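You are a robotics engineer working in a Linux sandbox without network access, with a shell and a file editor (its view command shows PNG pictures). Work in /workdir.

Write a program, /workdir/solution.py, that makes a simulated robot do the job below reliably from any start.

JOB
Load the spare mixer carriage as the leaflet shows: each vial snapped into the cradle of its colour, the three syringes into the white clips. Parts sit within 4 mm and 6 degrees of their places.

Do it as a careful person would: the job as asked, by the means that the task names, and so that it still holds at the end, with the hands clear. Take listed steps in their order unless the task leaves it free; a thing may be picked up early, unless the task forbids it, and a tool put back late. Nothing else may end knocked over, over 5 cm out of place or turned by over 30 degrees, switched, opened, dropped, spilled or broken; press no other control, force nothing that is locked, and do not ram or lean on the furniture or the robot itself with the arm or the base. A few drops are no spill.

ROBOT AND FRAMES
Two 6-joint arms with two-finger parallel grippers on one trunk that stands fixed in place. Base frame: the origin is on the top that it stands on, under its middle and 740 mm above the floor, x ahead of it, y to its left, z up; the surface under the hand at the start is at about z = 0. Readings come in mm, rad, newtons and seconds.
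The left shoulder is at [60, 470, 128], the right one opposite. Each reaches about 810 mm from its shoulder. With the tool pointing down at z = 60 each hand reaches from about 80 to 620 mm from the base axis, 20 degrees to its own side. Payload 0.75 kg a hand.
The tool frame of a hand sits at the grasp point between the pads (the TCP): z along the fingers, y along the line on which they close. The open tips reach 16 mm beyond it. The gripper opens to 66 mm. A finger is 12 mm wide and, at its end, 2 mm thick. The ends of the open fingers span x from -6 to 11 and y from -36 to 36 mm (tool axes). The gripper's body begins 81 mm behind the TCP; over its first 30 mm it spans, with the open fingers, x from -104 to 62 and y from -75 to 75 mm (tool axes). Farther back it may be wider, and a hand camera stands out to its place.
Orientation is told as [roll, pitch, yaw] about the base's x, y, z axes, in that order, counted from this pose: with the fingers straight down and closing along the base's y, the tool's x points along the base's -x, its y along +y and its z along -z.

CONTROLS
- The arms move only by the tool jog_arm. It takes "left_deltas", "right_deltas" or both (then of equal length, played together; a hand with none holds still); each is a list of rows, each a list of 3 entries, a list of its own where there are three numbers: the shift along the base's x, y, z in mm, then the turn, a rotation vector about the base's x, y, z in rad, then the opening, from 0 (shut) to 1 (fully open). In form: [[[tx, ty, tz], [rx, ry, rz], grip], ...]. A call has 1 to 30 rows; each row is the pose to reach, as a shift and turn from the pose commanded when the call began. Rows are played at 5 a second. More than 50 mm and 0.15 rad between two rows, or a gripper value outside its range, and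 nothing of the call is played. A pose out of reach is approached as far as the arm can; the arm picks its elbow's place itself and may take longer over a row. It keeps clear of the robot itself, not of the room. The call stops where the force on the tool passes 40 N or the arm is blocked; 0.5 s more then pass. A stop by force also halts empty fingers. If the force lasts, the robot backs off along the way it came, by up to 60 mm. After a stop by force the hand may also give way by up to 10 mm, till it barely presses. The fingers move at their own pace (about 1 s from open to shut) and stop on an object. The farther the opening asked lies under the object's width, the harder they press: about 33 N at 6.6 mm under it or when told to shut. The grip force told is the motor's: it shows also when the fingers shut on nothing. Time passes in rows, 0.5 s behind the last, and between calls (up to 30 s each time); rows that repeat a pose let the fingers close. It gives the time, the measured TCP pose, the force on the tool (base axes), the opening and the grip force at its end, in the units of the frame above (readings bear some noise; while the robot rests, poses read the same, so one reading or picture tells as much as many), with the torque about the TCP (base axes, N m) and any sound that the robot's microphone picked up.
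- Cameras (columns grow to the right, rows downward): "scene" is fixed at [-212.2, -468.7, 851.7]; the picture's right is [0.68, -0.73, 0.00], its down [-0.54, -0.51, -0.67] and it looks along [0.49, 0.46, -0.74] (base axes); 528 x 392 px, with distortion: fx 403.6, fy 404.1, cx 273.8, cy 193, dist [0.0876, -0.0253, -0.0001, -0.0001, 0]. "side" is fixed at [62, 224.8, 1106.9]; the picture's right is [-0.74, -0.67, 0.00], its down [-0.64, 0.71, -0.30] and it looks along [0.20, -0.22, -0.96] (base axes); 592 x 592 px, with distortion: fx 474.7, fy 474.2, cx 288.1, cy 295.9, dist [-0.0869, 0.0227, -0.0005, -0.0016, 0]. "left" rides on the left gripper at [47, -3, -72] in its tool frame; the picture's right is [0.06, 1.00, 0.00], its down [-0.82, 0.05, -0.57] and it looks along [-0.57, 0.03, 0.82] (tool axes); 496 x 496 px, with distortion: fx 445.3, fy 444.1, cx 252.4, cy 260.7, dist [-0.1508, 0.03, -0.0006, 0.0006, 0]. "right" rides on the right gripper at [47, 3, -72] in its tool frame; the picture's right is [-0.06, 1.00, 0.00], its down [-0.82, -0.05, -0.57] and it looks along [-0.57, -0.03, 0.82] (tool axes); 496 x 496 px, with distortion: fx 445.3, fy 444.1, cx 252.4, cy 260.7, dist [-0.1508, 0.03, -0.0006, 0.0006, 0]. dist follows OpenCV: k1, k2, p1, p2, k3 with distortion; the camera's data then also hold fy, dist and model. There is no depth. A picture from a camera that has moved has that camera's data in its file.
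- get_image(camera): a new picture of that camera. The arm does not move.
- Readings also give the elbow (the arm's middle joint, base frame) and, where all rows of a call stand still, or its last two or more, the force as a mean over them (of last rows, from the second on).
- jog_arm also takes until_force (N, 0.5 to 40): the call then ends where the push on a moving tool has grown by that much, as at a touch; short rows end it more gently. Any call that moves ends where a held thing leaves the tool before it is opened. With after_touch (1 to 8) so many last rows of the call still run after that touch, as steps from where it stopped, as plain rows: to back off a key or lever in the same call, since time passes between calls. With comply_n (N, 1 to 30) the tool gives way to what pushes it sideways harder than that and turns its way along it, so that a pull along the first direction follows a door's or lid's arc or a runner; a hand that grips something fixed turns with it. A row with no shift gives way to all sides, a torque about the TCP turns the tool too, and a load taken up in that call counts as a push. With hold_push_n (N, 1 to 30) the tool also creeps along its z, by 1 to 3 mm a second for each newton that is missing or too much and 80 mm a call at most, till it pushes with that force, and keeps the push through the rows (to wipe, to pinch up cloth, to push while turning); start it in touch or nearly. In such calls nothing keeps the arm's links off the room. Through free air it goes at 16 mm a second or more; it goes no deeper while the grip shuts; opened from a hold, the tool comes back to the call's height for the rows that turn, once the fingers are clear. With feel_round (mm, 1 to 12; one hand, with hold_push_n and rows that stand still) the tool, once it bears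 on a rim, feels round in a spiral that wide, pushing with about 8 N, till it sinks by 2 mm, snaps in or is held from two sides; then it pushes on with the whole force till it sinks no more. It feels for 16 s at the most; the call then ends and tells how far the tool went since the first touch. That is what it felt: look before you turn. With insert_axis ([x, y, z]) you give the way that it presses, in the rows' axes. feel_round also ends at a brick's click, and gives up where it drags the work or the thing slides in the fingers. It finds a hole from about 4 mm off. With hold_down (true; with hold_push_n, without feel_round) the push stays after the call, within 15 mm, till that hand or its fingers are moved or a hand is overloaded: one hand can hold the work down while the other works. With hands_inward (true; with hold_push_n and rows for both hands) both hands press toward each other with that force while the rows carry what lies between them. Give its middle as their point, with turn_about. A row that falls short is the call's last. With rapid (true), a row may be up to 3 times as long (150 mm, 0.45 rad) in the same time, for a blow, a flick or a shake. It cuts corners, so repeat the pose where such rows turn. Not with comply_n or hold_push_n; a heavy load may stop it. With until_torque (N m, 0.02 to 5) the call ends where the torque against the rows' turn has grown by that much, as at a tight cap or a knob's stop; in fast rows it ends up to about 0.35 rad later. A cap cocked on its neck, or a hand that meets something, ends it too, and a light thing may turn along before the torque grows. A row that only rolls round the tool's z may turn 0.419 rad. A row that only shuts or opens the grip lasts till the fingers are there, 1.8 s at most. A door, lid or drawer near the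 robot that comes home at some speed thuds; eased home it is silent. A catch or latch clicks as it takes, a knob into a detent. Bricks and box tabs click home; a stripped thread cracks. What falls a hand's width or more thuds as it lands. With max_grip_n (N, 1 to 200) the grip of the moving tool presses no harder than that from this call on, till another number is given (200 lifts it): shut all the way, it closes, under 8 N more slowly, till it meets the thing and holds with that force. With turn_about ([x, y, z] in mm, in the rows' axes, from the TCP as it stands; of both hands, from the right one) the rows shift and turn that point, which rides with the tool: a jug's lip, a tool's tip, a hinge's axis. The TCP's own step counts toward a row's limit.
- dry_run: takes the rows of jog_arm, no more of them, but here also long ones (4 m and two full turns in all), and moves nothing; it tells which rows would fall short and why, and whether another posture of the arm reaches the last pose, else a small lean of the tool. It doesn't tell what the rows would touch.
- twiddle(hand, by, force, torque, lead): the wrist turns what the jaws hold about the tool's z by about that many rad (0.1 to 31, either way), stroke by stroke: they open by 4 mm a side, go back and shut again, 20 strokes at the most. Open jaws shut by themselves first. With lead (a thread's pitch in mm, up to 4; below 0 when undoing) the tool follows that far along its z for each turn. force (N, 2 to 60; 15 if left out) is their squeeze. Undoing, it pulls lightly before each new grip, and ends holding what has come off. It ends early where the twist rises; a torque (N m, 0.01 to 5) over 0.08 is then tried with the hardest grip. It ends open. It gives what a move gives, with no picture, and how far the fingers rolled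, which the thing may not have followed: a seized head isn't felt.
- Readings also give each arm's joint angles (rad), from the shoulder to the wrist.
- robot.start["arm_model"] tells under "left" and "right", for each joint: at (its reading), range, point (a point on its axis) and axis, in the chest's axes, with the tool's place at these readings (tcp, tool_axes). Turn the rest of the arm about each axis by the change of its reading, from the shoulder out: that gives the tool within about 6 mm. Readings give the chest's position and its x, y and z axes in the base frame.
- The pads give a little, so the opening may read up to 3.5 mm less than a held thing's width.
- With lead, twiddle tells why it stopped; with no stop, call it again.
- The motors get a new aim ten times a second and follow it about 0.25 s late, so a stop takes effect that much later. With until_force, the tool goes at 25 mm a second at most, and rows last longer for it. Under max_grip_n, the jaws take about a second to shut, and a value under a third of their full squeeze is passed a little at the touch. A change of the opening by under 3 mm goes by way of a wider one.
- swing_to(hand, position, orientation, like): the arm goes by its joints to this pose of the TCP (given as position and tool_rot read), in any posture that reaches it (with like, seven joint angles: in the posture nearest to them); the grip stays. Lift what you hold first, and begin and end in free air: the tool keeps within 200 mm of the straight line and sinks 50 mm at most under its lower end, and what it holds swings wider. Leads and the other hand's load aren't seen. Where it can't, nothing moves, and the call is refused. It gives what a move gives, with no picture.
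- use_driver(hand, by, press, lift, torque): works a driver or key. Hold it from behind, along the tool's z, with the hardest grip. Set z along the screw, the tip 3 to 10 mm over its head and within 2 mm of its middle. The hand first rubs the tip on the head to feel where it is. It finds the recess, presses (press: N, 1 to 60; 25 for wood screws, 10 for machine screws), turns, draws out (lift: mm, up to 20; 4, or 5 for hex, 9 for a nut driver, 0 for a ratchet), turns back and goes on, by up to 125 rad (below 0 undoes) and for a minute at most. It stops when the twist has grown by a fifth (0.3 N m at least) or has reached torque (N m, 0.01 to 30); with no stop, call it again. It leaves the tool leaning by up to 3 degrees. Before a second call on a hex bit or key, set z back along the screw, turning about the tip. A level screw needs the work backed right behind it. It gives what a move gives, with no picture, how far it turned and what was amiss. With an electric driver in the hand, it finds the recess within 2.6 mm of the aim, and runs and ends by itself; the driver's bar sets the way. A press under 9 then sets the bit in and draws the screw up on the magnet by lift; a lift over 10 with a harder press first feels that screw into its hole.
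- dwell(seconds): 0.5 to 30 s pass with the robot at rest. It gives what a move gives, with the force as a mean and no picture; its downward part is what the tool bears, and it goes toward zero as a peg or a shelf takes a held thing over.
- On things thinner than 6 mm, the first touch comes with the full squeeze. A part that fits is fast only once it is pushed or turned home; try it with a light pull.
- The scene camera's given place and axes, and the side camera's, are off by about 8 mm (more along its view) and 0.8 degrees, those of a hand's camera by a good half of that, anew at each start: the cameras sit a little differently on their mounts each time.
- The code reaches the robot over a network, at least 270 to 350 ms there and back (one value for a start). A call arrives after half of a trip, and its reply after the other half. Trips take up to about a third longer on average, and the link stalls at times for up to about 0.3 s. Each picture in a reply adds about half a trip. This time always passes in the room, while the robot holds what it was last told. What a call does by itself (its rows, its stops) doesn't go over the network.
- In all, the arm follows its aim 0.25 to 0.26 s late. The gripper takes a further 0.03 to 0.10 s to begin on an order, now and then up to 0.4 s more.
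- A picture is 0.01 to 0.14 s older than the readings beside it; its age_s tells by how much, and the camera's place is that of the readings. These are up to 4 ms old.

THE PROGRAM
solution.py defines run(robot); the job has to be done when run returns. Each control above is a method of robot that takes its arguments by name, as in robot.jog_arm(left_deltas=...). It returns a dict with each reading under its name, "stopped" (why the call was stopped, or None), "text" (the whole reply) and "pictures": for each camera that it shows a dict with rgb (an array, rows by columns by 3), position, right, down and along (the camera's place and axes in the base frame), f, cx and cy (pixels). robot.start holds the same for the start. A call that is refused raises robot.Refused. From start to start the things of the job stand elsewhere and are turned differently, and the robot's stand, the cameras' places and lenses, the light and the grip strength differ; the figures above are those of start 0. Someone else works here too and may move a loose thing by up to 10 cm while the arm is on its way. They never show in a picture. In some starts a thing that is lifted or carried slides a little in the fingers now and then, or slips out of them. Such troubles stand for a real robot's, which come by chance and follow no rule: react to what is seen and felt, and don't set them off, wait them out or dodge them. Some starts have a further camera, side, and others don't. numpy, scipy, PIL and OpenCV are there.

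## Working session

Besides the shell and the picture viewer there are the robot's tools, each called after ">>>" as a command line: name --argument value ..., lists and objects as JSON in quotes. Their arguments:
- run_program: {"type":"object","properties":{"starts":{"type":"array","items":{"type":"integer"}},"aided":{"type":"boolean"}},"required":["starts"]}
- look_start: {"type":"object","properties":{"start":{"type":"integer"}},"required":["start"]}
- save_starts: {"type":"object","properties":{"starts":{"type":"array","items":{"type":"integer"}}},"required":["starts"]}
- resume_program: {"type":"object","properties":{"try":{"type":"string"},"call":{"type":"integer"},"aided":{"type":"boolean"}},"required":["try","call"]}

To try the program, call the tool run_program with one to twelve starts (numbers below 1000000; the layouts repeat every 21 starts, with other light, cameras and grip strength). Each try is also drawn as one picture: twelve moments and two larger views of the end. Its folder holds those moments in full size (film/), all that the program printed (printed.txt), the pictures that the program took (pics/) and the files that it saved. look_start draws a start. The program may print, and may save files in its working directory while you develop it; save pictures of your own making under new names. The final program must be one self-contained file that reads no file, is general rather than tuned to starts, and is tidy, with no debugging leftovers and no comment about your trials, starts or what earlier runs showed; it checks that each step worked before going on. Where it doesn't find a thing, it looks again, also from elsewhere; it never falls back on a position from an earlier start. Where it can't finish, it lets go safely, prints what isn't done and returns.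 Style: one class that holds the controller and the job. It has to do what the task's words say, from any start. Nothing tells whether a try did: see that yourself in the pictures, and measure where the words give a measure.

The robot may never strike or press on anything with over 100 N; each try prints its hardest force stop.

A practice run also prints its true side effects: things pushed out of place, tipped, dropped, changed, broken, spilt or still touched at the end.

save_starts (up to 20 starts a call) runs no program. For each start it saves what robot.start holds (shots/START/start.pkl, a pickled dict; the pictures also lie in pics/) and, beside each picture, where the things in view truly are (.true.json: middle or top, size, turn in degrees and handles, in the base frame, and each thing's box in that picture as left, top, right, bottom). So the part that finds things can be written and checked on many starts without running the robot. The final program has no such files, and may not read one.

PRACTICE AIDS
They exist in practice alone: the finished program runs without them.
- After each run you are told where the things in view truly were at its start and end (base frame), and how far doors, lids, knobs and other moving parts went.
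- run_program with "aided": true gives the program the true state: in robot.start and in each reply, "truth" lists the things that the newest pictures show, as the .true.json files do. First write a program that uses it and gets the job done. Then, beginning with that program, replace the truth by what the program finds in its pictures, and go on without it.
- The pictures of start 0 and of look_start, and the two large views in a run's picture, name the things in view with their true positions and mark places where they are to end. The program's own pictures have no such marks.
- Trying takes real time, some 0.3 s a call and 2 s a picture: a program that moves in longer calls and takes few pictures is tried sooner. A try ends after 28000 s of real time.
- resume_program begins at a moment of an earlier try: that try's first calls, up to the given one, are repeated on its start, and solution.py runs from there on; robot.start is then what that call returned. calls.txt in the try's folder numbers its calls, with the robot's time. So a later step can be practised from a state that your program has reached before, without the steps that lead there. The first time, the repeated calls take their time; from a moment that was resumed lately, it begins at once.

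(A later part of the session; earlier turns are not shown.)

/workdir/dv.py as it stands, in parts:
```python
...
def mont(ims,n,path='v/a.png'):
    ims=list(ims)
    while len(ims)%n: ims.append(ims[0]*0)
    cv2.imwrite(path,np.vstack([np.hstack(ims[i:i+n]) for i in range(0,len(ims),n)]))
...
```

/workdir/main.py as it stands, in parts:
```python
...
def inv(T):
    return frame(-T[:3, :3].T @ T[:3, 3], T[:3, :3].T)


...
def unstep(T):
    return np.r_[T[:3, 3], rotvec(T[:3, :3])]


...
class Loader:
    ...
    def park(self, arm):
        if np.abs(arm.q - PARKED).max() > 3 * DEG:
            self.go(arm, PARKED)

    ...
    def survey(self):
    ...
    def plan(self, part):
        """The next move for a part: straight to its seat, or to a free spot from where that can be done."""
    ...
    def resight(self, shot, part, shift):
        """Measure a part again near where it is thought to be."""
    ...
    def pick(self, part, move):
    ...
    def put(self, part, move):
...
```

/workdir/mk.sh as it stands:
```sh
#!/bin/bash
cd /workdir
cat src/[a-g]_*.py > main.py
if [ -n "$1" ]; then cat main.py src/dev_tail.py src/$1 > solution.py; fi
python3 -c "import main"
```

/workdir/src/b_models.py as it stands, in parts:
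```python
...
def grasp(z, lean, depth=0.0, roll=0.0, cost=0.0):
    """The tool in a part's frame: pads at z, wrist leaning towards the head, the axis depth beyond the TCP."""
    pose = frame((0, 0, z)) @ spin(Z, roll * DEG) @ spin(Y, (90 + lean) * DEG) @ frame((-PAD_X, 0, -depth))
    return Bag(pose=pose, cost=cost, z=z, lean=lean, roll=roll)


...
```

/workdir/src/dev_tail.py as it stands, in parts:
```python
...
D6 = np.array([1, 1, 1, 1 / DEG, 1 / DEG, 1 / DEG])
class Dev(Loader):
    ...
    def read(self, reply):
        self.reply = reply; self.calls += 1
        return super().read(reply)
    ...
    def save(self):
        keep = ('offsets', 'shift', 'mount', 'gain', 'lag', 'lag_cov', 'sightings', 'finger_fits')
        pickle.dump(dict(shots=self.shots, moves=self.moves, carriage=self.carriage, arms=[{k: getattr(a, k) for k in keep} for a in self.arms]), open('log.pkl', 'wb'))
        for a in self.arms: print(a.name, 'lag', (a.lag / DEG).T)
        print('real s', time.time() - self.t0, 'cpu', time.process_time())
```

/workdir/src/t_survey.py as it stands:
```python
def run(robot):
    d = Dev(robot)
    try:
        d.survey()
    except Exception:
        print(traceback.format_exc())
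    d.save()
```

```bash
cd /workdir; cat src/f_job.py src/dev_tail.py src/t_survey.py; cat dv.py sm.py
```

```text
    # ------------------------------------------------------------ planning

    def handling(self, arm, part, pose, grasps, seated):
        """For each grasp, the best way to have the hand round the part at this pose and to get there, or None."""
        shape, upright = part.shape, pose[2, 2] > .9
        if shape is VIAL:
            turns = [(a, 0, 0) for a in range(0, 360, 10)] if upright else [(a, 0, abs(a) * .6) for a in (0, -8, 8, -16, 16)]
        else:
            turns = [(0, a, abs(a) / 2) for a in ((0,) if seated else (0, -4, 4, -8, 8, -13, 13))]
        turns = np.array(turns, float)
        tools = pose @ spin(Z, turns[:, 0] * DEG) @ np.array([g.pose for g in grasps])[:, None] @ spin(Z, turns[:, 1] * DEG)
        if seated:
            near = [block(self.carriage, box[:3], box[3:]) for box in CARRIAGE.boxes
                    if box[1] - 90 < part.seat[1, 3] < box[4] + 90]
            near += [rod(other.pose, *piece) for other in self.parts if other is not part and self.in_seat(other) for piece in other.shape.rods]
            solids = self.solids([part] + [other for other in self.parts if self.in_seat(other)], ())
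        else:
            near, solids = [TABLE], self.solids([part])
        best = [None] * len(grasps)
        for back, opening in product((0,) if seated else (2, 0), (shape.release,) if seated else shape.openings):
            away = unit((0, 0, 1) - back * tools[..., :3, 2]) * (55 if seated else 70 if back or not upright else 90)
            q = self.joints(arm, np.array([tools, frame(away / 2) @ tools, frame(away) @ tools, raised(tools, 60)]), spare=.03)
            which, how = np.nonzero(np.isfinite(q[..., 0]).all(0) & (np.abs(q - q[0]).max((0, 3)) < 1))
            if not len(which):
                continue
            q = q[:, which, how]
            room = self.room(arm, q.reshape(-1, 6), solids, opening).reshape(4, -1).min(0)
            score = np.interp(room, (0, 5, 12, 20, 40), (-60, -20, -8, -3, 0)) - turns[how, 2] - (opening < shape.openings[0]) * 3 - (not back)
            score -= 12 * np.maximum(.7 - q[..., 4].min(0), 0) + 10 * np.maximum(.8 - q[..., 2].min(0), 0) + .7 * np.abs(q[0, :, 3])
            fits = (room > 4) & (self.room(arm, q[0], near, opening) > .5)
            for i in np.flatnonzero(fits):
                g, t = which[i], how[i]
                if best[g] is None or score[i] > best[g].score:
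                    best[g] = Bag(score=score[i], room=room[i], tool=inv(pose) @ tools[g, t], away=away[g, t], opening=opening,
                                  pose=pose @ spin(Z, turns[t, 0] * DEG), q=q[0, i])
        return best

    def in_seat(self, part):
        if part.pose is None:
            return False
        off = inv(self.carriage @ part.seat) @ part.pose
        return length(off[:3, 3]) < 3 and off[2, 2] > np.cos(3 * DEG)

    def best_move(self, arm, grasps, takes, puts, seating):
        moves = [Bag(arm=arm, grasp=g, take=take, put=put, seating=seating, score=take.score + put.score - g.cost)
                 for g, take, put in zip(grasps, takes, puts) if take and put]
        return max(moves, key=lambda move: move.score, default=Bag(score=-np.inf))

    def plan(self, part):
        """The next move for a part: straight to its seat, or to a free spot from where that can be done."""
        shape, seat = part.shape, self.carriage @ part.seat
        seatings = [self.handling(arm, part, seat, shape.grasps, True) for arm in self.arms]

        def direct(pose):
            return max((self.best_move(arm, shape.grasps, self.handling(arm, part, pose, shape.grasps, False), puts, True)
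                        for arm, puts in zip(self.arms, seatings) if any(puts)), key=lambda move: move.score, default=Bag(score=-np.inf))

        best = direct(part.pose)
        ideal = max((put.score - g.cost for puts in seatings for g, put in zip(shape.grasps, puts) if put), default=-np.inf)
        if best.score < ideal - DETOUR_COST:
            grasps = shape.grasps + shape.rough_grasps
            resting = frame((0, 0, shape.foot)) if part.pose[2, 2] > .9 else along((0, 0, shape.radius), (-1, 0, 0))
            spots = np.array([(x, y, 20) for x in range(140, 521, 40) for y in range(-460, 461, 40)], float)
            free = np.min([distance_to(solid, spots) for solid in self.solids([part])], 0)
            order = np.argsort(length(spots - part.pose[:3, 3]) + length(spots - seat[:3, 3]) - 6 * free.clip(max=120))
            takers = [(arm, [(g, take) for g, take in zip(grasps, self.handling(arm, part, part.pose, grasps, False)) if take]) for arm in self.arms]
            takers = [(arm, sorted(ways, key=lambda way: way[0].cost - way[1].score)[:6]) for arm, ways in takers if ways]
            for spot in spots[order][free[order] > 70][:50]:
                pose = frame(spot * (1, 1, 0)) @ resting @ frame((0, 0, -28 * (shape is SYRINGE)))
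                for arm, ways in takers:
                    usable, takes = zip(*ways)
                    move = self.best_move(arm, usable, takes, self.handling(arm, part, pose, usable, False), False)
                    if move.score + ideal - DETOUR_COST > best.score + 2:
                        move.score += direct(pose).score - DETOUR_COST
                        if move.score > best.score + 1:
                            best = move
        if best.score == -np.inf:
            raise RuntimeError(f"no way to get hold of the {part.name}")
        return best

    # ------------------------------------------------------------ handling

    def resight(self, shot, part, shift):
        """Measure a part again near where it is thought to be."""
        view = self.view(shot)
        cov = spread((shift, shift, 2), (.5, .5, .01)) if part.pose[2, 2] > .9 else spread((2, shift, shift), (2, .7, .01))
        radius = min(90, 2.5 * shift * view.focal[0] / apply(inv(view.camera), part.pose[:3, 3])[2])
        fit = fit_part(view, part, part.pose, cov, radius)
        if not fit or fit.share < .25:
            return False
        part.pose = fit.pose
        return True

    def measure_hold(self, arm):
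        """See how the part sits between the fingers."""
        part, tool = arm.held, self.tool(arm)
        if not part.shape.radius < arm.gap < 2 * part.shape.radius + 3:
            raise RuntimeError(f"the {part.name} is not in the hand")
        fit = fit_part(self.view(self.snap(arm)), part, tool @ arm.hold, spread((2, .5, 4), (.7, 2, .01)), 40)
        if fit and fit.share > .25:
            arm.hold = inv(tool) @ fit.pose

    def pick(self, part, move):
        arm, take = move.arm, move.take
        self.grip(arm, take.opening)
        self.go(arm, self.joints(arm, frame(take.away) @ part.pose @ take.tool))
        for share, within in ((.35, 2), (0, .8)):
            if not self.resight(self.snap(arm), part, 3):
                raise RuntimeError(f"the {part.name} is not where it was")
            self.slide(arm, frame(share * take.away) @ part.pose @ take.tool, within=within)
        self.resight(self.snap(arm), part, 2)
        self.grip(arm, 0.0)
        arm.held, arm.hold = part, inv(move.grasp.pose)
        self.measure_hold(arm)
        self.slide(arm, raised(self.tool(arm), 55))
        self.measure_hold(arm)

    def press(self, arm, goal, force):
        """Go down to the goal and push straight down there."""
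        self.slide(arm, goal, pace=5, free=False)
        q = self.joints(arm, goal)
        lead = load_torques(arm.side, q, 1.0, own=0.0)
        steps = np.r_[np.linspace(0, 1, 7)[1:], 1, 1][:, None]
        trend = np.clip(lead * force / .5, -1, 1)
        self.jog(arm, links(arm.side, self.command_for(arm, q + 0 * steps, trend) + SOFTNESS * lead * force * steps)[2])
        off = unstep(inv(goal) @ self.tool(arm))
        self.jog(arm, links(arm.side, self.command_for(arm, arm.q[None]))[2])
        return off

    def put(self, part, move):
        arm, target = move.arm, move.put.pose
        hover = part.shape.hover if move.seating else 50
        self.go(arm, self.joints(arm, raised(target, 55) @ inv(arm.hold)))
        self.measure_hold(arm)
        self.slide(arm, raised(target, hover) @ inv(arm.hold), within=.6)
        self.measure_hold(arm)
        self.press(arm, target @ inv(arm.hold), part.shape.push if move.seating else 2.0)
        self.measure_hold(arm)
        part.pose = self.tool(arm) @ arm.hold
        self.grip(arm, move.put.opening)
        arm.held = None
        self.resight(self.snap(arm), part, 3)
        self.slide(arm, frame(move.put.away) @ self.tool(arm))
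        self.grip(arm, FULL_GAP)
        self.resight(self.snap(arm), part, 3)


import pickle, time, traceback
np.set_printoptions(suppress=True, linewidth=200, precision=2)
D6 = np.array([1, 1, 1, 1 / DEG, 1 / DEG, 1 / DEG])
class Dev(Loader):
    def __init__(self, robot):
        self.shots = []; self.moves = []; self.calls = 0; self.t0 = time.time()
        super().__init__(robot)
    def read(self, reply):
        self.reply = reply; self.calls += 1
        return super().read(reply)
    def snap(self, arm):
        s = super().snap(arm); s.id = len(self.shots); self.calls += 1
        self.shots.append(dict(arm=arm.name, q=s.q, gap=s.gap, picture=dict(s.picture), hold=getattr(arm, 'hold', None), held=arm.held and arm.held.colour,
                               parts=[(p.colour, p.pose) for p in self.parts]))
        print('  shot', s.id, arm.name, self.tool(arm)[:3, 3].round(), 'gap', s.gap)
        return s
    def follow(self, arm, path, pace=30.0, free=True):
        q0 = arm.q
        try: super().follow(arm, path, pace, free)
        finally:
            g = np.atleast_2d(path)[-1]; r = self.reply
            self.moves.append((arm.name, q0, g, arm.q, free))
            print('   ', self.calls - 1, arm.name, 'to', self.tool(arm, g)[:3, 3].round(), 'err', self.tool(arm)[:3, 3] - self.tool(arm, g)[:3, 3], (arm.q - g) / DEG, 'F', r.get(arm.name + '_wrist_force'), 'gap', arm.gap, 't', r.get('clock'), *[f'{k}={v}' for k, v in r.items() if 'sound' in k or 'heard' in k])
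    def calibrate(self):
        super().calibrate()
        print('  cal', unstep(self.carriage) * D6, *[f'\n      {a.name} n={len(a.sightings)}+{len(a.finger_fits)} {a.offsets / DEG} {a.shift} {unstep(inv(nominal_mount(a.side)) @ a.mount) * D6}' for a in self.arms])
    def save(self):
        keep = ('offsets', 'shift', 'mount', 'gain', 'lag', 'lag_cov', 'sightings', 'finger_fits')
        pickle.dump(dict(shots=self.shots, moves=self.moves, carriage=self.carriage, arms=[{k: getattr(a, k) for k in keep} for a in self.arms]), open('log.pkl', 'wb'))
        for a in self.arms: print(a.name, 'lag', (a.lag / DEG).T)
        print('real s', time.time() - self.t0, 'cpu', time.process_time())
def run(robot):
    d = Dev(robot)
    try:
        d.survey()
    except Exception:
        print(traceback.format_exc())
    d.save()
import cv2,numpy as np
from main import *
def draw(view,items,s=2,label=''):
    im=cv2.resize(np.clip(view.rgb,0,255).astype('u1')[:,:,::-1],None,fx=s,fy=s,interpolation=cv2.INTER_CUBIC if s>1 else cv2.INTER_AREA).copy()
    for T,edges,col in items:
        P,C,uv,n=visible_edges(view,T,edges)
        for u in uv:
            c=tuple(((u+.5)*s-.5).round().astype(int).tolist()); cv2.circle(im,c,1 if s>1.2 else 0,col,-1)
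    cv2.putText(im,label,(4,14),0,.45,(0,0,255),1)
    return im
def mont(ims,n,path='v/a.png'):
    ims=list(ims)
    while len(ims)%n: ims.append(ims[0]*0)
    cv2.imwrite(path,np.vstack([np.hstack(ims[i:i+n]) for i in range(0,len(ims),n)]))
np.set_printoptions(suppress=True,linewidth=200,precision=2)
D6=np.array([1,1,1,1/DEG,1/DEG,1/DEG])
import pickle,glob,json
from functools import partial
def load(run):
    d=pickle.load(open(glob.glob(f'runs/{run}/log.pkl')[0],'rb'))
    l=Loader(Bag(start={})); l.carriage=d['carriage']
    for a,k in zip(l.arms,d['arms']):
        a.__dict__.update(k); a.q=PARKED; a.gap=66
    A={a.name:a for a in l.arms}
    return l,[Bag(**{**s,'arm':A[s['arm']],'id':i}) for i,s in enumerate(d['shots'])],d
def truth(k):
    d={}
    for f in glob.glob(f'shots/{k%21}/pics/*.true.json'):
        for t in json.load(open(f))['things']: d[(t['name'],tuple(t.get('centre',[])))]=t
    out=[]; car=None
    for (n,c),t in sorted(d.items()):
        if 'vial' in n: out.append((n.split('-')[0],frame((c[0],c[1],45))))
        elif 'syringe' in n:
            a=(t['yaw']+90)*DEG; ax=-np.array([np.cos(a),np.sin(a),0]); out.append(('purple',along(np.r_[c[:2],8.5]-29.5*ax,ax)))
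        elif 'cradle' in n: car=frame((c[0],c[1]-CRADLE_Y[n.split()[0]]-(27 if 'left' in n else -27),0))
    return car,out
import sys
from dv import *
l,S,d=load(sys.argv[1]); n=int(sys.argv[2]); sc=float(sys.argv[3]); ids=[]
for a in sys.argv[4:]:
    if '-' in a: x,y=a.split('-'); ids+=range(int(x),min(len(S),int(y or 9999)+1))
    else: ids.append(int(a))
mont([draw(l.view(S[i]),[],sc,str(i)) for i in ids or range(len(S))],n)
```

View /workdir/start0/pics/000_side.png

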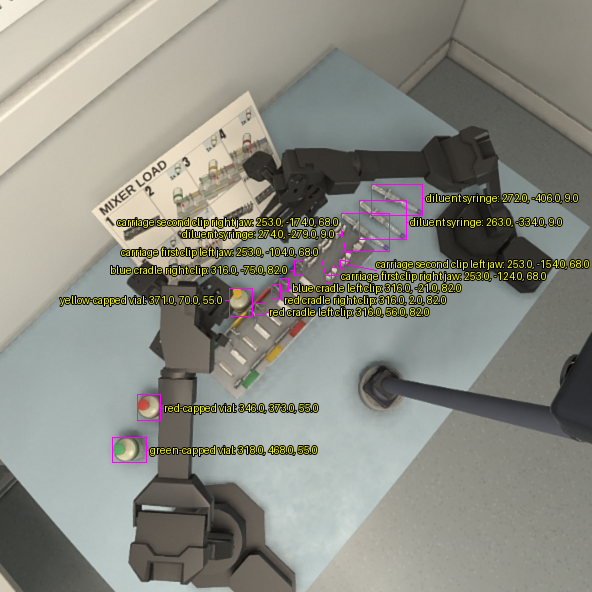

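```bash
cd /workdir; cat zp.py fake.py; ls runs; ls runs/007_start0
```

```text
from dv import *
import time,sys
LF=pickle.load(open('leaf.pkl','rb'))
def world(k,rng=None):
    l=Loader(Bag(start={})); l.carriage,TR=truth(k); l.set_leaflet(LF[k]); sy=sorted([P for c,P in TR if c=='purple'],key=lambda P:P[1,3])
    for a in l.arms:
        a.q=PARKED; a.gap=66
        if rng: a.offsets=rng.normal(size=6)*[.5,.3,.3,2,1.2,3]*DEG
    for p in l.parts: p.pose=sy.pop(0) if p.colour=='purple' else dict(TR)[p.colour]
    return l
if __name__=='__main__':
  for k in list(map(int,sys.argv[1:])) or range(20):
    l=world(k); out=[]; t=time.time()
    for p in l.parts:
        for _ in range(3):
            try: m=l.plan(p)
            except RuntimeError as e: out.append(p.colour[0]+' FAIL'); break
            out.append('%s%s%s%d/%d/%d r%.0f,%.0f s%.0f'%(p.colour[0],m.arm.name[0].upper(),'' if m.seating else '*',m.grasp.z,m.grasp.lean,m.grasp.roll,m.take.room,m.put.room,m.score)); p.pose=m.put.pose
            if m.seating: break
    print(k,' | '.join(out),round(time.time()-t,1))
from dv import *
import pickle
class Fake:
    class Refused(Exception): pass
    def __init__(s,k):
        s.start=pickle.load(open(f'shots/{k}/start.pkl','rb')); s.T={}; s.g={}; s.t=0
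        for h in('left','right'):
            s.T[h]=frame(s.start[h+'_position'],Rotation.from_euler('xyz',s.start[h+'_tool_rot']).as_matrix()*(-1,1,-1)); s.g[h]=66
    def out(s):
        o={'stopped':None,'clock':round(s.t,1)}
        for h,side in(('left',-1),('right',1)):
            q=solve_joints(side,s.T[h]); T=links(side,q+SOFTNESS*load_torques(side,q,0))[2]
            o[h+'_position']=T[:3,3]; o[h+'_tool_rot']=Rotation.from_matrix(T[:3,:3]*(-1,1,-1)).as_euler('xyz'); o[h+'_finger_gap']=s.g[h]
        return o
    def swing_to(s,hand,position,orientation,like):
        s.T[hand]=frame(position,Rotation.from_euler('xyz',orientation).as_matrix()*(-1,1,-1)); return s.out()
    def jog_arm(s,**k):
        for h in s.T:
            if h+'_deltas' in k:
                T0=P=s.T[h]; assert len(k[h+'_deltas'])<=30
                for d,w,g in k[h+'_deltas']:
                    T=frame(T0[:3,3]+d,rot(w)@T0[:3,:3]); e=unstep(inv(P)@T); assert length(e[:3])<50 and length(e[3:])<.15,e; P=T; s.t+=.2
                s.T[h]=T; s.g[h]=g*66; s.t+=.9
        return s.out()
    def get_image(s,camera): return {'pictures':{camera:s.start['pictures'][camera]}}
if __name__=='__main__':
    import solution; solution.run(Fake(3))
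003_start0
004_start0
005_start0
006_start3
006_start9
007_start0
007_start1
007_start19
007_start6
calls.txt
film
film.png
log.pkl
pics
printed.txt
solution.py
```

```bash
cd /workdir; python3 - <<'E'
import re
s=open('src/dev_tail.py').read()
s=s.replace("class Dev(Loader):","""LOG = open('log.txt', 'w')
say = print
def print(*a):
    say(*a, file=LOG, flush=True)
class Dev(Loader):""")
s+='''    def resight(self, shot, part, shift):
        old = part.pose
        ok = super().resight(shot, part, shift)
        print('  resight', part.name, ok, 'moved', unstep(inv(old) @ part.pose) * D6, 'seat', unstep(inv(self.carriage @ part.seat) @ part.pose) * D6)
        return ok
    def measure_hold(self, arm):
        old = arm.hold
        r = super().measure_hold(arm)
        print('  hold', unstep(inv(old) @ arm.hold) * D6)
        return r
    def press(self, arm, goal, force):
        r = super().press(arm, goal, force)
        print('  press', r * D6)
        return r
    def jog(self, arm, aims):
        try: super().jog(arm, aims)
        finally:
            t = self.reply.get('text', '')
            for line in t.splitlines():
                if any(w in line.lower() for w in ('click', 'thud', 'sound', 'heard', 'snap', 'stopped', 'left the')): print('   TEXT', line[:300])
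'''
open('src/dev_tail.py','w').write(s)
open('src/t_job.py','w').write('''def run(robot):
    d = Dev(robot)
    try:
        d.survey()
        for p in d.parts:
            for _ in range(3):
                m = d.plan(p)
                print('PLAN', p.name, m.arm.name, m.seating, m.grasp.z, m.grasp.lean, m.grasp.roll, m.take.room, m.put.room, m.score)
                d.pick(p, m); d.put(p, m)
                if m.seating: break
        for a in d.arms: d.park(a)
    except Exception:
        say(traceback.format_exc()); print(traceback.format_exc())
    d.save()
''')
E
./mk.sh t_job.py
```

```text
(no output)
```

>>> run_program --starts '[0]'

```text
start 0: the program ran to its end; ended at 613 s after 325 calls; force stops 0; side effects: none; picture: runs/008_start0/film.png
truly, at the start (base frame, mm): green-capped vial middle [318.0, 468.0, 55.0], turned 74.0 degrees; yellow-capped vial middle [371.0, 70.0, 55.0], turned -135.0 degrees; red-capped vial middle [346.0, 373.0, 55.0], turned 31.0 degrees; blue-capped vial middle [419.0, 227.0, 55.0], turned -56.0 degrees; diluent syringe middle [274.0, -279.0, 9.0], turned -88.0 degrees; diluent syringe middle [263.0, -334.0, 9.0], turned -90.0 degrees; diluent syringe middle [272.0, -406.0, 9.0], turned -80.0 degrees; blue cradle right clip middle [316.0, -75.0, 82.0], turned to -0.0 degrees (shut 0.0, open 14.0); blue cradle left clip middle [316.0, -21.0, 82.0], turned to -0.0 degrees (shut 0.0, open 14.0); red cradle right clip middle [316.0, 2.0, 82.0], turned to -0.0 degrees (shut 0.0, open 14.0); carriage first clip left jaw middle [253.0, -104.0, 68.0], turned to -0.0 degrees (shut 0.0, open 14.0); carriage first clip right jaw middle [253.0, -124.0, 68.0], turned to -0.0 degrees (shut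 0.0, open 14.0); carriage second clip left jaw middle [253.0, -154.0, 68.0], turned to -0.0 degrees (shut 0.0, open 14.0); carriage second clip right jaw middle [253.0, -174.0, 68.0], turned to -0.0 degrees (shut 0.0, open 14.0); red cradle left clip middle [316.0, 56.0, 82.0], turned to -0.0 degrees (shut 0.0, open 14.0); green cradle left clip middle [316.0, 210.0, 82.0], turned to -0.0 degrees (shut 0.0, open 14.0)
truly, at the end (base frame, mm): green-capped vial middle [271.0, 183.0, 74.0], turned -90.0 degrees; yellow-capped vial middle [272.0, 106.0, 74.0], turned -90.0 degrees; red-capped vial middle [272.0, 30.0, 75.0], turned -91.0 degrees; blue-capped vial middle [271.0, -48.0, 74.0], turned -90.0 degrees; diluent syringe middle [285.0, -114.0, 71.0], turned -90.0 degrees; diluent syringe middle [286.0, -164.0, 71.0], turned -90.0 degrees; diluent syringe middle [285.0, -214.0, 71.0], turned -90.0 degrees; carriage third clip right jaw middle [253.0, -224.0, 68.0], turned to -0.0 degrees (shut 0.0, open 14.0); carriage third clip left jaw middle [253.0, -204.0, 68.0], turned to -0.0 degrees (shut 0.0, open 14.0)
truly, parts that move: blue cradle right clip turns from 0 (shut) to 14 (open) degrees: -0 at the start, -0 to 1.8 on the way, -0 at the end; blue cradle left clip turns from 0 (shut) to 14 (open) degrees: -0 at the start, -0 to 1.3 on the way, -0 at the end; red cradle right clip turns from 0 (shut) to 14 (open) degrees: -0 at the start, -0 to -0 on the way, -0 at the end; carriage first clip left jaw turns from 0 (shut) to 14 (open) degrees: -0 at the start, -0 to -0 on the way, -0 at the end; carriage first clip right jaw turns from 0 (shut) to 14 (open) degrees: -0 at the start, -0 to 1.6 on the way, -0 at the end; carriage second clip left jaw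 turns from 0 (shut) to 14 (open) degrees: -0 at the start, -0 to 0.2 on the way, -0 at the end; carriage second clip right jaw turns from 0 (shut) to 14 (open) degrees: -0 at the start, -0 to 0.3 on the way, -0 at the end; red cradle left clip turns from 0 (shut) to 14 (open) degrees: -0 at the start, -0 to 1.1 on the way, -0 at the end
```

View /workdir/runs/008_start0/film.png

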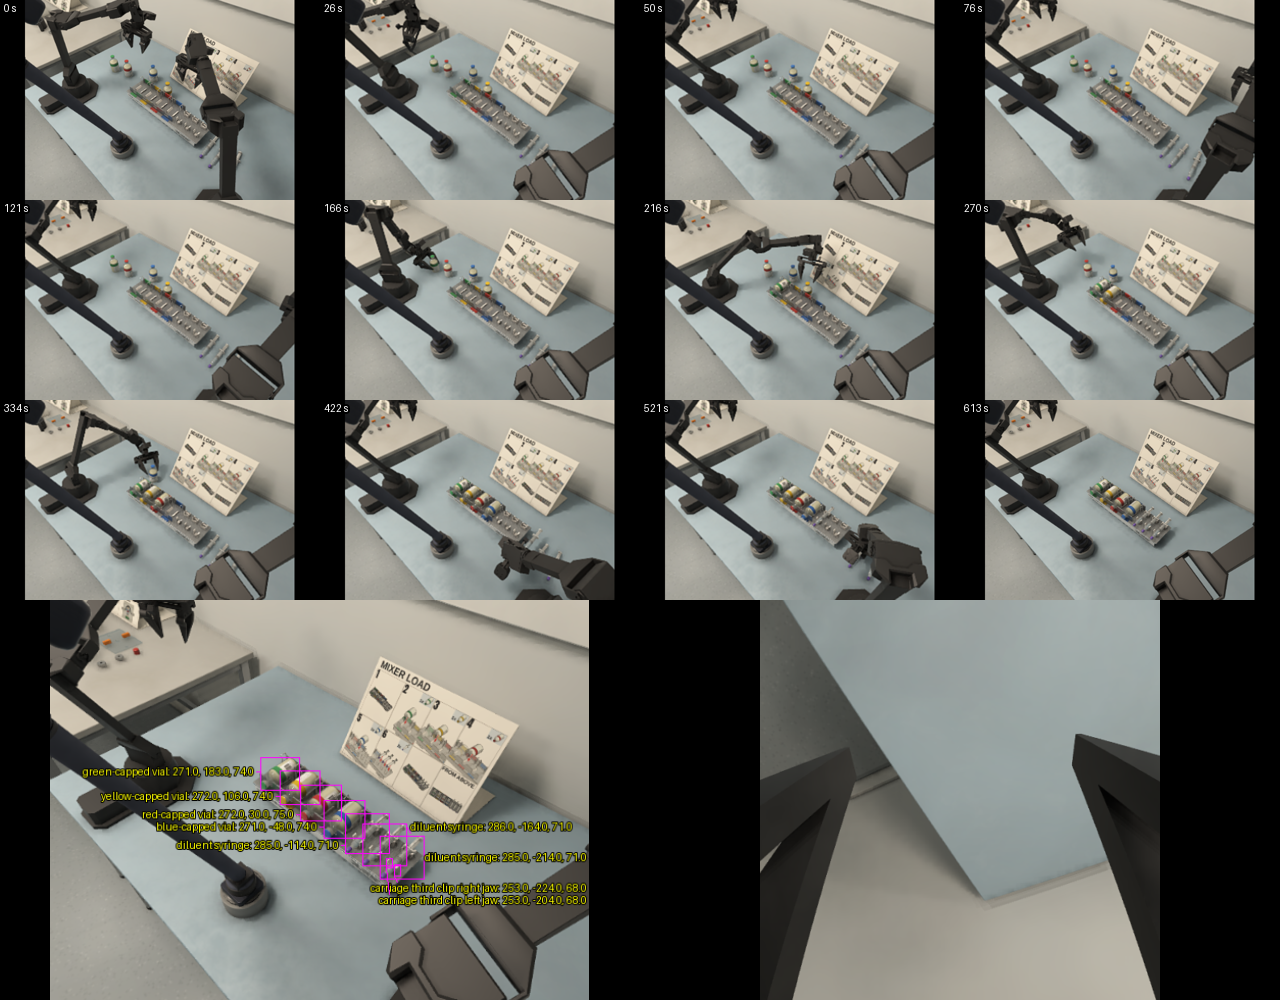

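```bash
cd /workdir; cp solution.py keep_008.py; awk '/PLAN green/,/PLAN yellow/' runs/008_start0/log.txt | cut -c1-220;  awk '/PLAN syringe 1/,/PLAN syringe 2/' runs/008_start0/log.txt | cut -c1-220; tail -8 runs/008_start0/log.txt; grep -E "PLAN|TEXT" runs/008_start0/log.txt
```

```text
PLAN green vial left True 0 28 0.0 39.81110193343737 71.06349835990692 -5.183687978159632
    69 left to [298. 514. 100.] err [-1.53  3.29 -0.96] [-0.59  0.14 -0.24 -0.6   0.03 -0.2 ] F [-0.2, 0.6, -0.3] gap 66.1 t 158.7
  shot 30 left [296. 517.  99.] gap 66.1
  resight green vial True moved [-1.17  2.47 -1.66 -0.55 -0.21  0.  ] seat [  34.33 -287.76  -32.32  126.94    0.85 -127.2 ]
    71 left to [307. 487.  65.] err [-1.03  0.35 -0.49] [-0.01 -0.06 -0.07 -0.46 -0.05  0.31] F [-0.3, -0.6, -0.3] gap 66.1 t 161.8
  shot 31 left [306. 488.  64.] gap 66.1
  resight green vial True moved [ 0.26 -0.5  -0.16 -0.15 -0.03 -0.  ] seat [  34.49 -287.26  -32.58  126.83    1.01 -127.17]
    73 left to [313. 471.  47.] err [-0.83 -0.36 -0.47] [-0.05  0.01  0.17 -0.03 -0.07 -0.12] F [-1.4, -0.3, -1.7] gap 66.1 t 164.7
    74 left to [313. 471.  47.] err [ 0.09 -0.6  -0.27] [ 0.02  0.05  0.19  0.31 -0.1  -0.21] F [1.3, -0.2, 0.6] gap 66.1 t 166.1
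  shot 32 left [313. 471.  46.] gap 66.1
  resight green vial True moved [-0.05  0.17 -0.24 -0.36 -0.24  0.  ] seat [  34.73 -287.42  -32.53  126.38    1.41 -127.25]
  shot 33 left [313. 471.  46.] gap 47.9
  hold [-1.41  0.04  0.53 -0.35 -1.55 -0.  ]
    78 left to [313. 471. 101.] err [-1.43 -0.48 -2.08] [ 0.03  0.17  0.19 -0.31 -0.22  0.02] F [-0.4, -1.1, -2.7] gap 47.9 t 172.2
  shot 34 left [311. 470.  99.] gap 47.9
  hold [-0.12  0.07  0.05  0.01 -0.21  0.  ]
    81 left to [278. 186. 130.] err [-1.07 -2.95  2.47] [ 0.24  0.07 -0.66  0.45  0.37 -0.18] F [0.6, 0.3, -1.0] gap 47.9 t 181.9
  shot 35 left [277. 183. 132.] gap 47.9
  hold [-0.13 -0.02 -0.04 -0.03  0.08 -0.  ]
    83 left to [278. 186. 113.] err [-2.21 -0.42  0.2 ] [ 0.24 -0.14  0.02  0.39  0.15  0.06] F [-0.4, 0.6, -1.9] gap 47.9 t 184.6
    84 left to [278. 186. 113.] err [ 0.05 -0.45  0.5 ] [-0.01 -0.1   0.03 -0.01 -0.17 -0.09] F [-0.1, 1.0, -0.8] gap 47.9 t 186.1
    85 left to [278. 186. 113.] err [ 0.75 -1.05 -0.87] [-0.04  0.37 -0.26 -0.01  0.01  0.15] F [0.9, -1.6, -1.3] gap 47.9 t 187.5
    86 left to [278. 186. 113.] err [-0.34 -0.04 -2.28] [-0.01  0.36 -0.02  0.15 -0.02 -0.02] F [1.1, -3.0, -2.5] gap 47.9 t 189.0
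    87 left to [278. 186. 113.] err [ 0.36  0.05 -1.17] [-0.05  0.2   0.01 -0.05 -0.07  0.01] F [0.0, -0.6, -1.7] gap 47.9 t 190.6
  shot 36 left [279. 186. 111.] gap 47.9
  hold [-0.16 -0.03 -0.06 -0.06  0.15  0.  ]
    89 left to [278. 185.  74.] err [-0.7  -0.29  1.16] [ 0.19 -0.27  0.15 -0.24 -0.05  0.24] F [0.6, 0.7, 1.6] gap 47.9 t 194.5
  press [-0.68  0.37 -0.65 -0.25  0.04  0.1 ]
  shot 37 left [277. 185.  75.] gap 47.9
  hold [-0.08  0.22  0.2  -0.04 -2.76 -0.  ]
  shot 38 left [277. 185.  75.] gap 57.8
  resight green vial True moved [ 0.02  0.34  0.08 -0.4  -0.08  0.  ] seat [-0.49  0.92  1.1  -0.23 -2.8   0.16]
    95 left to [277. 185. 130.] err [-0.27 -0.26 -1.3 ] [ 0.05  0.05  0.24 -0.14 -0.37  0.33] F [0.7, -1.7, -0.7] gap 57.8 t 203.6
  shot 39 left [276. 185. 128.] gap 65.8
  resight green vial True moved [ 0.8  -0.37 -0.53  0.53  1.87  0.  ] seat [ 0.34  0.55  0.61  0.3  -0.93  0.16]
PLAN yellow vial left True -3 45 0.0 11.711959617943364 74.90453142750205 -20.985742403152393
PLAN syringe 1 right False 94 35 0 12.238273775808498 49.05958702808485 -33.09210093776106
    196 left to [267. 551. 336.] err [ 0.31 -2.22  2.37] [ 0.49 -0.26 -0.27  0.09 -0.    0.69] F [-0.5, -1.1, -1.2] gap 65.9 t 393.3
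    198 right to [ 171. -278.   80.] err [-0.37 -0.91 -2.02] [ 0.07  0.24  0.28 -0.07 -0.25  0.25] F [0.6, -1.1, -1.0] gap 40.2 t 403.1
  shot 70 right [ 170. -279.   78.] gap 40.2
  resight syringe 1 True moved [-0.24  1.87 -1.16  0.45  0.    0.  ] seat [ 64.96 163.97   9.34  -1.45   0.02  -0.  ]
    200 right to [ 190. -279.   38.] err [ 0.17  0.09 -0.18] [-0.07  0.12 -0.09  0.07  0.03  0.07] F [-1.2, -0.2, 0.1] gap 40.2 t 406.3
  shot 71 right [ 190. -279.   38.] gap 40.2
  resight syringe 1 True moved [ 1.73  0.24 -0.3  -0.09  0.16  0.  ] seat [ 66.69 164.2    9.03  -1.54   0.18  -0.  ]
    202 right to [ 200. -279.   14.] err [-0.15  0.2   2.48] [ 0.3  -0.58  0.03  0.14  0.48 -0.07] F [-2.5, -1.7, 6.0] gap 39.8 t 409.4
    203 right to [ 200. -279.   14.] err [-0.16  0.6   2.48] [ 0.28 -0.51 -0.11  0.32  0.52 -0.16] F [-7.8, -2.7, 12.4] gap 40.3 t 410.9
    204 right to [ 200. -279.   14.] err [-0.17  0.4   2.48] [ 0.29 -0.48 -0.13  0.41  0.6  -0.4 ] F [-5.2, -2.0, 10.0] gap 40.1 t 412.3
    205 right to [ 200. -279.   14.] err [-0.15  0.5   2.48] [ 0.27 -0.53 -0.07  0.28  0.49 -0.32] F [-6.9, -4.0, 12.7] gap 40.4 t 413.8
    206 right to [ 200. -279.   14.] err [-0.14  0.69  2.48] [ 0.36 -0.47 -0.06  0.1   0.54  0.11] F [-9.8, -5.3, 18.9] gap 40.9 t 415.2
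  shot 72 right [ 200. -278.   16.] gap 40.9
  resight syringe 1 True moved [-2.17  0.2   0.87  0.03 -0.59  0.  ] seat [ 64.52 164.43   9.9   -1.52  -0.41   0.  ]
  shot 73 right [ 202. -282.   16.] gap 9.5
  hold [-0.02 -0.43  1.17  0.24  0.72 -0.  ]
    210 right to [ 202. -282.   71.] err [ 0.81 -1.68 -3.01] [-0.38  0.45  0.33 -0.23 -0.48  0.68] F [0.5, -2.1, -0.4] gap 9.5 t 421.8
  shot 74 right [ 202. -284.   68.] gap 9.5
  hold [-0.99 -0.37  0.05 -0.14  0.41 -0.  ]
    212 right to [  66. -261.   71.] err [ 0.9   1.64 -0.73] [-0.17  0.33 -0.04 -0.44 -0.29 -0.19] F [0.0, -0.7, -0.1] gap 9.8 t 426.7
  shot 75 right [  67. -259.   71.] gap 9.8
  hold [-0.59 -0.31  0.05 -0.39  0.11 -0.  ]
    214 right to [  66. -261.   66.] err [ 2.03  0.26 -1.45] [-0.51  0.45 -0.01 -0.15 -0.16  0.2 ] F [-0.1, 1.9, -1.5] gap 9.8 t 428.9
    215 right to [  66. -261.   66.] err [-0.59  0.29  0.25] [-0.16 -0.26 -0.02  0.28 -0.22 -0.05] F [0.0, -0.3, 0.7] gap 9.8 t 430.5
    216 right to [  66. -261.   66.] err [ 0.97  0.34 -1.15] [-0.08  0.46 -0.01 -0.29 -0.05  0.42] F [-0.5, -1.8, -0.9] gap 9.8 t 432.0
    217 right to [  66. -261.   66.] err [-0.27 -0.14 -0.84] [-0.07  0.2  -0.04  0.17 -0.09  0.15] F [-0.9, 1.2, -0.5] gap 9.8 t 433.4
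    218 right to [  66. -261.   66.] err [-0.64 -0.15  1.52] [ 0.32 -0.37  0.03 -0.08  0.23 -0.12] F [0.0, 0.5, -0.1] gap 9.8 t 434.9
  shot 76 right [  66. -261.   68.] gap 9.8
  hold [-0.22 -0.05 -0.07 -0.19  0.36 -0.  ]
    220 right to [  66. -260.   16.] err [2.49 0.82 0.15] [-0.42 -0.14  0.24 -0.67 -0.3   0.47] F [1.0, 0.4, 1.9] gap 9.8 t 439.3
  press [ 2.06 -0.75  1.17  0.15  0.16  0.07]
  shot 77 right [  69. -260.   17.] gap 9.8
  hold [-0.62  0.39  0.14 -0.22  0.29 -0.  ]
  shot 78 right [  68. -258.   17.] gap 39.6
  resight syringe 1 True moved [-2.04  0.12  0.6   0.49 -0.25  0.  ] seat [ 62.31 147.52 142.66   0.26   0.25  -0.07]
    226 right to [  40. -258.   81.] err [-0.47  0.5  -0.65] [ 0.1   0.16 -0.   -0.1  -0.17  0.21] F [-0.2, -0.2, 0.0] gap 39.6 t 448.8
  shot 79 right [  40. -258.   80.] gap 65.7
  resight syringe 1 True moved [ 1.14  0.17 -0.25 -0.01  0.31 -0.  ] seat [ 63.45 147.69 142.41   0.25   0.56  -0.07]
PLAN syringe 1 right True 28 0 0 41.95665006865895 51.50869258466179 -4.049769718987828
    230 right to [ 138. -260.   89.] err [3.32 0.5  1.72] [-0.85 -0.17 -0.22  0.13 -0.05 -0.68] F [-0.8, 0.7, 0.3] gap 39.6 t 456.8
  shot 80 right [ 141. -259.   90.] gap 39.6
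  resight syringe 1 True moved [-0.89 -0.67  1.39  0.12 -0.23 -0.  ] seat [ 62.57 147.02 143.81   0.37   0.33  -0.07]
    232 right to [ 137. -259.   44.] err [ 0.66 -0.77 -0.84] [-0.07  0.02  0.19 -0.23 -0.23  0.07] F [-0.1, 1.1, 0.8] gap 39.6 t 460.0
  shot 81 right [ 137. -260.   43.] gap 39.6
  resight syringe 1 True moved [-0.11  0.37 -0.46 -0.1  -0.07 -0.  ] seat [ 62.46 147.39 143.35   0.27   0.26  -0.07]
    234 right to [ 137. -259.   20.] err [ 1.53 -1.57 -1.25] [-0.42  0.28  0.04 -0.15  0.03 -0.15] F [0.5, 0.3, -0.8] gap 39.6 t 462.9
    235 right to [ 137. -259.   20.] err [0.84 1.02 0.36] [-0.11  0.14 -0.24  0.    0.07  0.04] F [-0.2, -0.7, 0.2] gap 39.6 t 464.4
    236 right to [ 137. -259.   20.] err [1.33 0.61 0.94] [-0.08 -0.07 -0.18 -0.3   0.12 -0.18] F [0.8, 0.3, 0.0] gap 39.6 t 465.9
    237 right to [ 137. -259.   20.] err [-1.25 -0.6  -0.84] [ 0.26 -0.04  0.27 -0.01 -0.26  0.43] F [-1.4, -0.5, -0.2] gap 39.6 t 467.4
    238 right to [ 137. -259.   20.] err [-1.41 -1.09 -0.54] [ 0.31  0.22 -0.09 -0.1   0.49  0.54] F [0.7, -0.5, -1.0] gap 39.6 t 468.9
  shot 82 right [ 136. -260.   19.] gap 39.6
  resight syringe 1 True moved [ 0.09 -0.17 -0.03  0.04 -0.13  0.  ] seat [ 62.55 147.22 143.32   0.31   0.13  -0.07]
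  shot 83 right [ 136. -260.   20.] gap 15.8
  hold [-0.36  0.19 -1.34  0.25 -0.08 -0.  ]
    242 right to [ 136. -260.   75.] err [ 0.48 -0.69 -0.17] [-0.14 -0.12  0.14 -0.04 -0.08 -0.37] F [-0.8, -1.4, -0.4] gap 15.8 t 474.6
  shot 84 right [ 137. -261.   74.] gap 15.8
  hold [ 0.98 -0.16  0.32 -0.11 -0.44 -0.  ]
    244 right to [ 279. -112.  138.] err [1.87 1.29 2.14] [-0.11  0.02 -0.44 -0.04  0.    0.46] F [1.2, 3.3, 1.7] gap 15.8 t 479.2
  shot 85 right [ 281. -110.  140.] gap 15.8
  hold [-0.11  0.12 -0.04  0.09  0.02 -0.  ]
    246 right to [ 279. -112.  107.] err [-0.97 -0.66 -1.13] [ 0.06 -0.06  0.32  0.02 -0.16 -0.09] F [-0.3, -1.7, -0.7] gap 15.8 t 482.1
    247 right to [ 279. -112.  107.] err [ 2.03 -2.16 -0.86] [-0.26 -0.02  0.2  -0.28 -0.07 -0.14] F [-0.9, -2.4, -0.8] gap 15.8 t 483.6
    248 right to [ 279. -112.  107.] err [-0.46  0.44 -0.23] [ 0.04 -0.04  0.1   0.1  -0.19 -0.09] F [0.0, 1.1, -0.2] gap 15.8 t 485.0
    249 right to [ 279. -112.  107.] err [ 0.63 -0.36  0.06] [-0.06  0.02 -0.04 -0.08  0.05 -0.13] F [0.4, -0.4, -0.2] gap 15.8 t 486.5
    250 right to [ 279. -112.  107.] err [ 0.23  0.52 -0.15] [ 0.06  0.03 -0.02 -0.11 -0.14  0.01] F [0.5, 1.2, -0.3] gap 15.8 t 488.0
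  shot 86 right [ 279. -111.  107.] gap 15.8
  hold [-0.43  0.06 -0.11  0.03  0.2   0.  ]
    252 right to [ 279. -112.   82.] err [0.46 0.04 0.72] [-0.12 -0.13  0.04  0.15 -0.12 -0.03] F [1.2, 1.3, -1.3] gap 15.8 t 491.2
  press [-0.14  0.16  0.77  0.24 -0.12  0.16]
  shot 87 right [ 279. -111.   82.] gap 15.8
  hold [-0.46  0.04 -0.14  0.    0.19 -0.  ]
  shot 88 right [ 279. -112.   82.] gap 32.5
  resight syringe 1 True moved [ 0.35  0.02 -0.14  0.01 -0.24 -0.  ] seat [ 0.73 -0.03 -0.13  0.17 -0.18 -0.3 ]
    258 right to [ 279. -112.  137.] err [-0.07 -0.33 -3.82] [-0.01  0.43  0.14 -0.02 -0.09 -0.08] F [0.8, 0.8, -0.4] gap 32.5 t 500.1
  shot 89 right [ 278. -113.  133.] gap 65.6
  resight syringe 1 True moved [-0.04 -0.07  0.35 -0.07  0.22 -0.  ] seat [ 0.69 -0.1   0.22  0.1   0.04 -0.3 ]
PLAN syringe 2 right True 28 0 0 27.30496582381987 52.217683871402 -5.945207647075787
    325 right to [ 273. -542.  338.] err [-0.65  1.09  0.22] [ 0.1  -0.35  0.24  0.12 -0.2  -0.04] F [0.2, 1.3, 0.3] gap 65.6 t 612.8
left lag [[ 0.    0.01 -0.04  0.23  0.04 -0.  ]
 [-0.04 -0.26 -0.12 -0.04 -0.23  0.07]
 [ 0.16  0.04  0.12  0.11 -0.02  0.15]]
right lag [[ 0.   -0.02  0.03  0.   -0.   -0.  ]
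 [ 0.1   0.11 -0.09  0.06 -0.11  0.04]
 [-0.09 -0.01  0.03 -0.01 -0.05 -0.06]]
real s 480.60428380966187 cpu 30.718070661
PLAN green vial left True 0 28 0.0 39.81110193343737 71.06349835990692 -5.183687978159632
PLAN yellow vial left True -3 45 0.0 11.711959617943364 74.90453142750205 -20.985742403152393
PLAN red vial left True 0 28 0.0 42.11057108736951 65.30425633825371 -5.136798297092405
PLAN blue vial left True 0 28 0.0 39.49642436407656 57.64031807360156 -5.196929877949555
PLAN syringe 1 right False 94 35 0 12.238273775808498 49.05958702808485 -33.09210093776106
PLAN syringe 1 right True 28 0 0 41.95665006865895 51.50869258466179 -4.049769718987828
PLAN syringe 2 right True 28 0 0 27.30496582381987 52.217683871402 -5.945207647075787
PLAN syringe 3 right True 28 0 0 31.134602050282 51.96772747929997 -7.370860226240364
```

```bash
cd /workdir; for r in 003 004 005; do echo $r; ls runs/${r}_start0/pics | grep png | tr '\n' ' '; done; ls v; ls *.py *.pkl *.png 2>/dev/null | tr '\n' ' '
```

```text
003
000_left.png 000_right.png 000_scene.png 000_side.png 003_left.png 006_left.png 010_right.png 012_right.png 015_right.png 004
000_left.png 000_right.png 000_scene.png 000_side.png 004_left.png 006_left.png 008_left.png 011_left.png 013_left.png 016_left.png 018_left.png 021_left.png 023_left.png 026_left.png 028_left.png 031_left.png 033_left.png 036_left.png 040_left.png 042_left.png 045_left.png 049_right.png 051_right.png 053_right.png 056_right.png 058_right.png 061_right.png 063_right.png 066_right.png 068_right.png 071_right.png 073_right.png 076_right.png 078_right.png 081_right.png 084_right.png 086_right.png 089_right.png 093_right.png 095_right.png 098_right.png 102_right.png 104_right.png 106_left.png 109_left.png 111_left.png 113_left.png 114_right.png 117_right.png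 005
000_left.png 000_right.png 000_scene.png 000_side.png a.png
m_left.png
m_right.png
m_scene.png
m_side.png
ba2.py ba5.py base.py camlib.py dv.py fake.py fits0.pkl fits1.pkl keep_008.py leaf.pkl lm.py log.pkl main.py mont.py sm.py solution.py survey0.pkl t2.py tr.py vis.py z1.py z2.py z3.py z4.py z5.py z6.py zl.py zp.py 
```

```bash
cd /workdir; python3 - <<'E'
import cv2,glob,numpy as np
fs=sorted(glob.glob('runs/003_start0/pics/*t.png'))[2:]+sorted(glob.glob('runs/004_start0/pics/*t.png'))[2:]
ims=[]
for f in fs:
    im=cv2.resize(cv2.imread(f),(124,124),interpolation=cv2.INTER_AREA); cv2.putText(im,f[7]+':'+f.split('/')[-1][:3],(2,12),0,.4,(0,0,255),1); ims.append(im)
from dv import mont
mont(ims,10)
E
```

```text
(no output)
```

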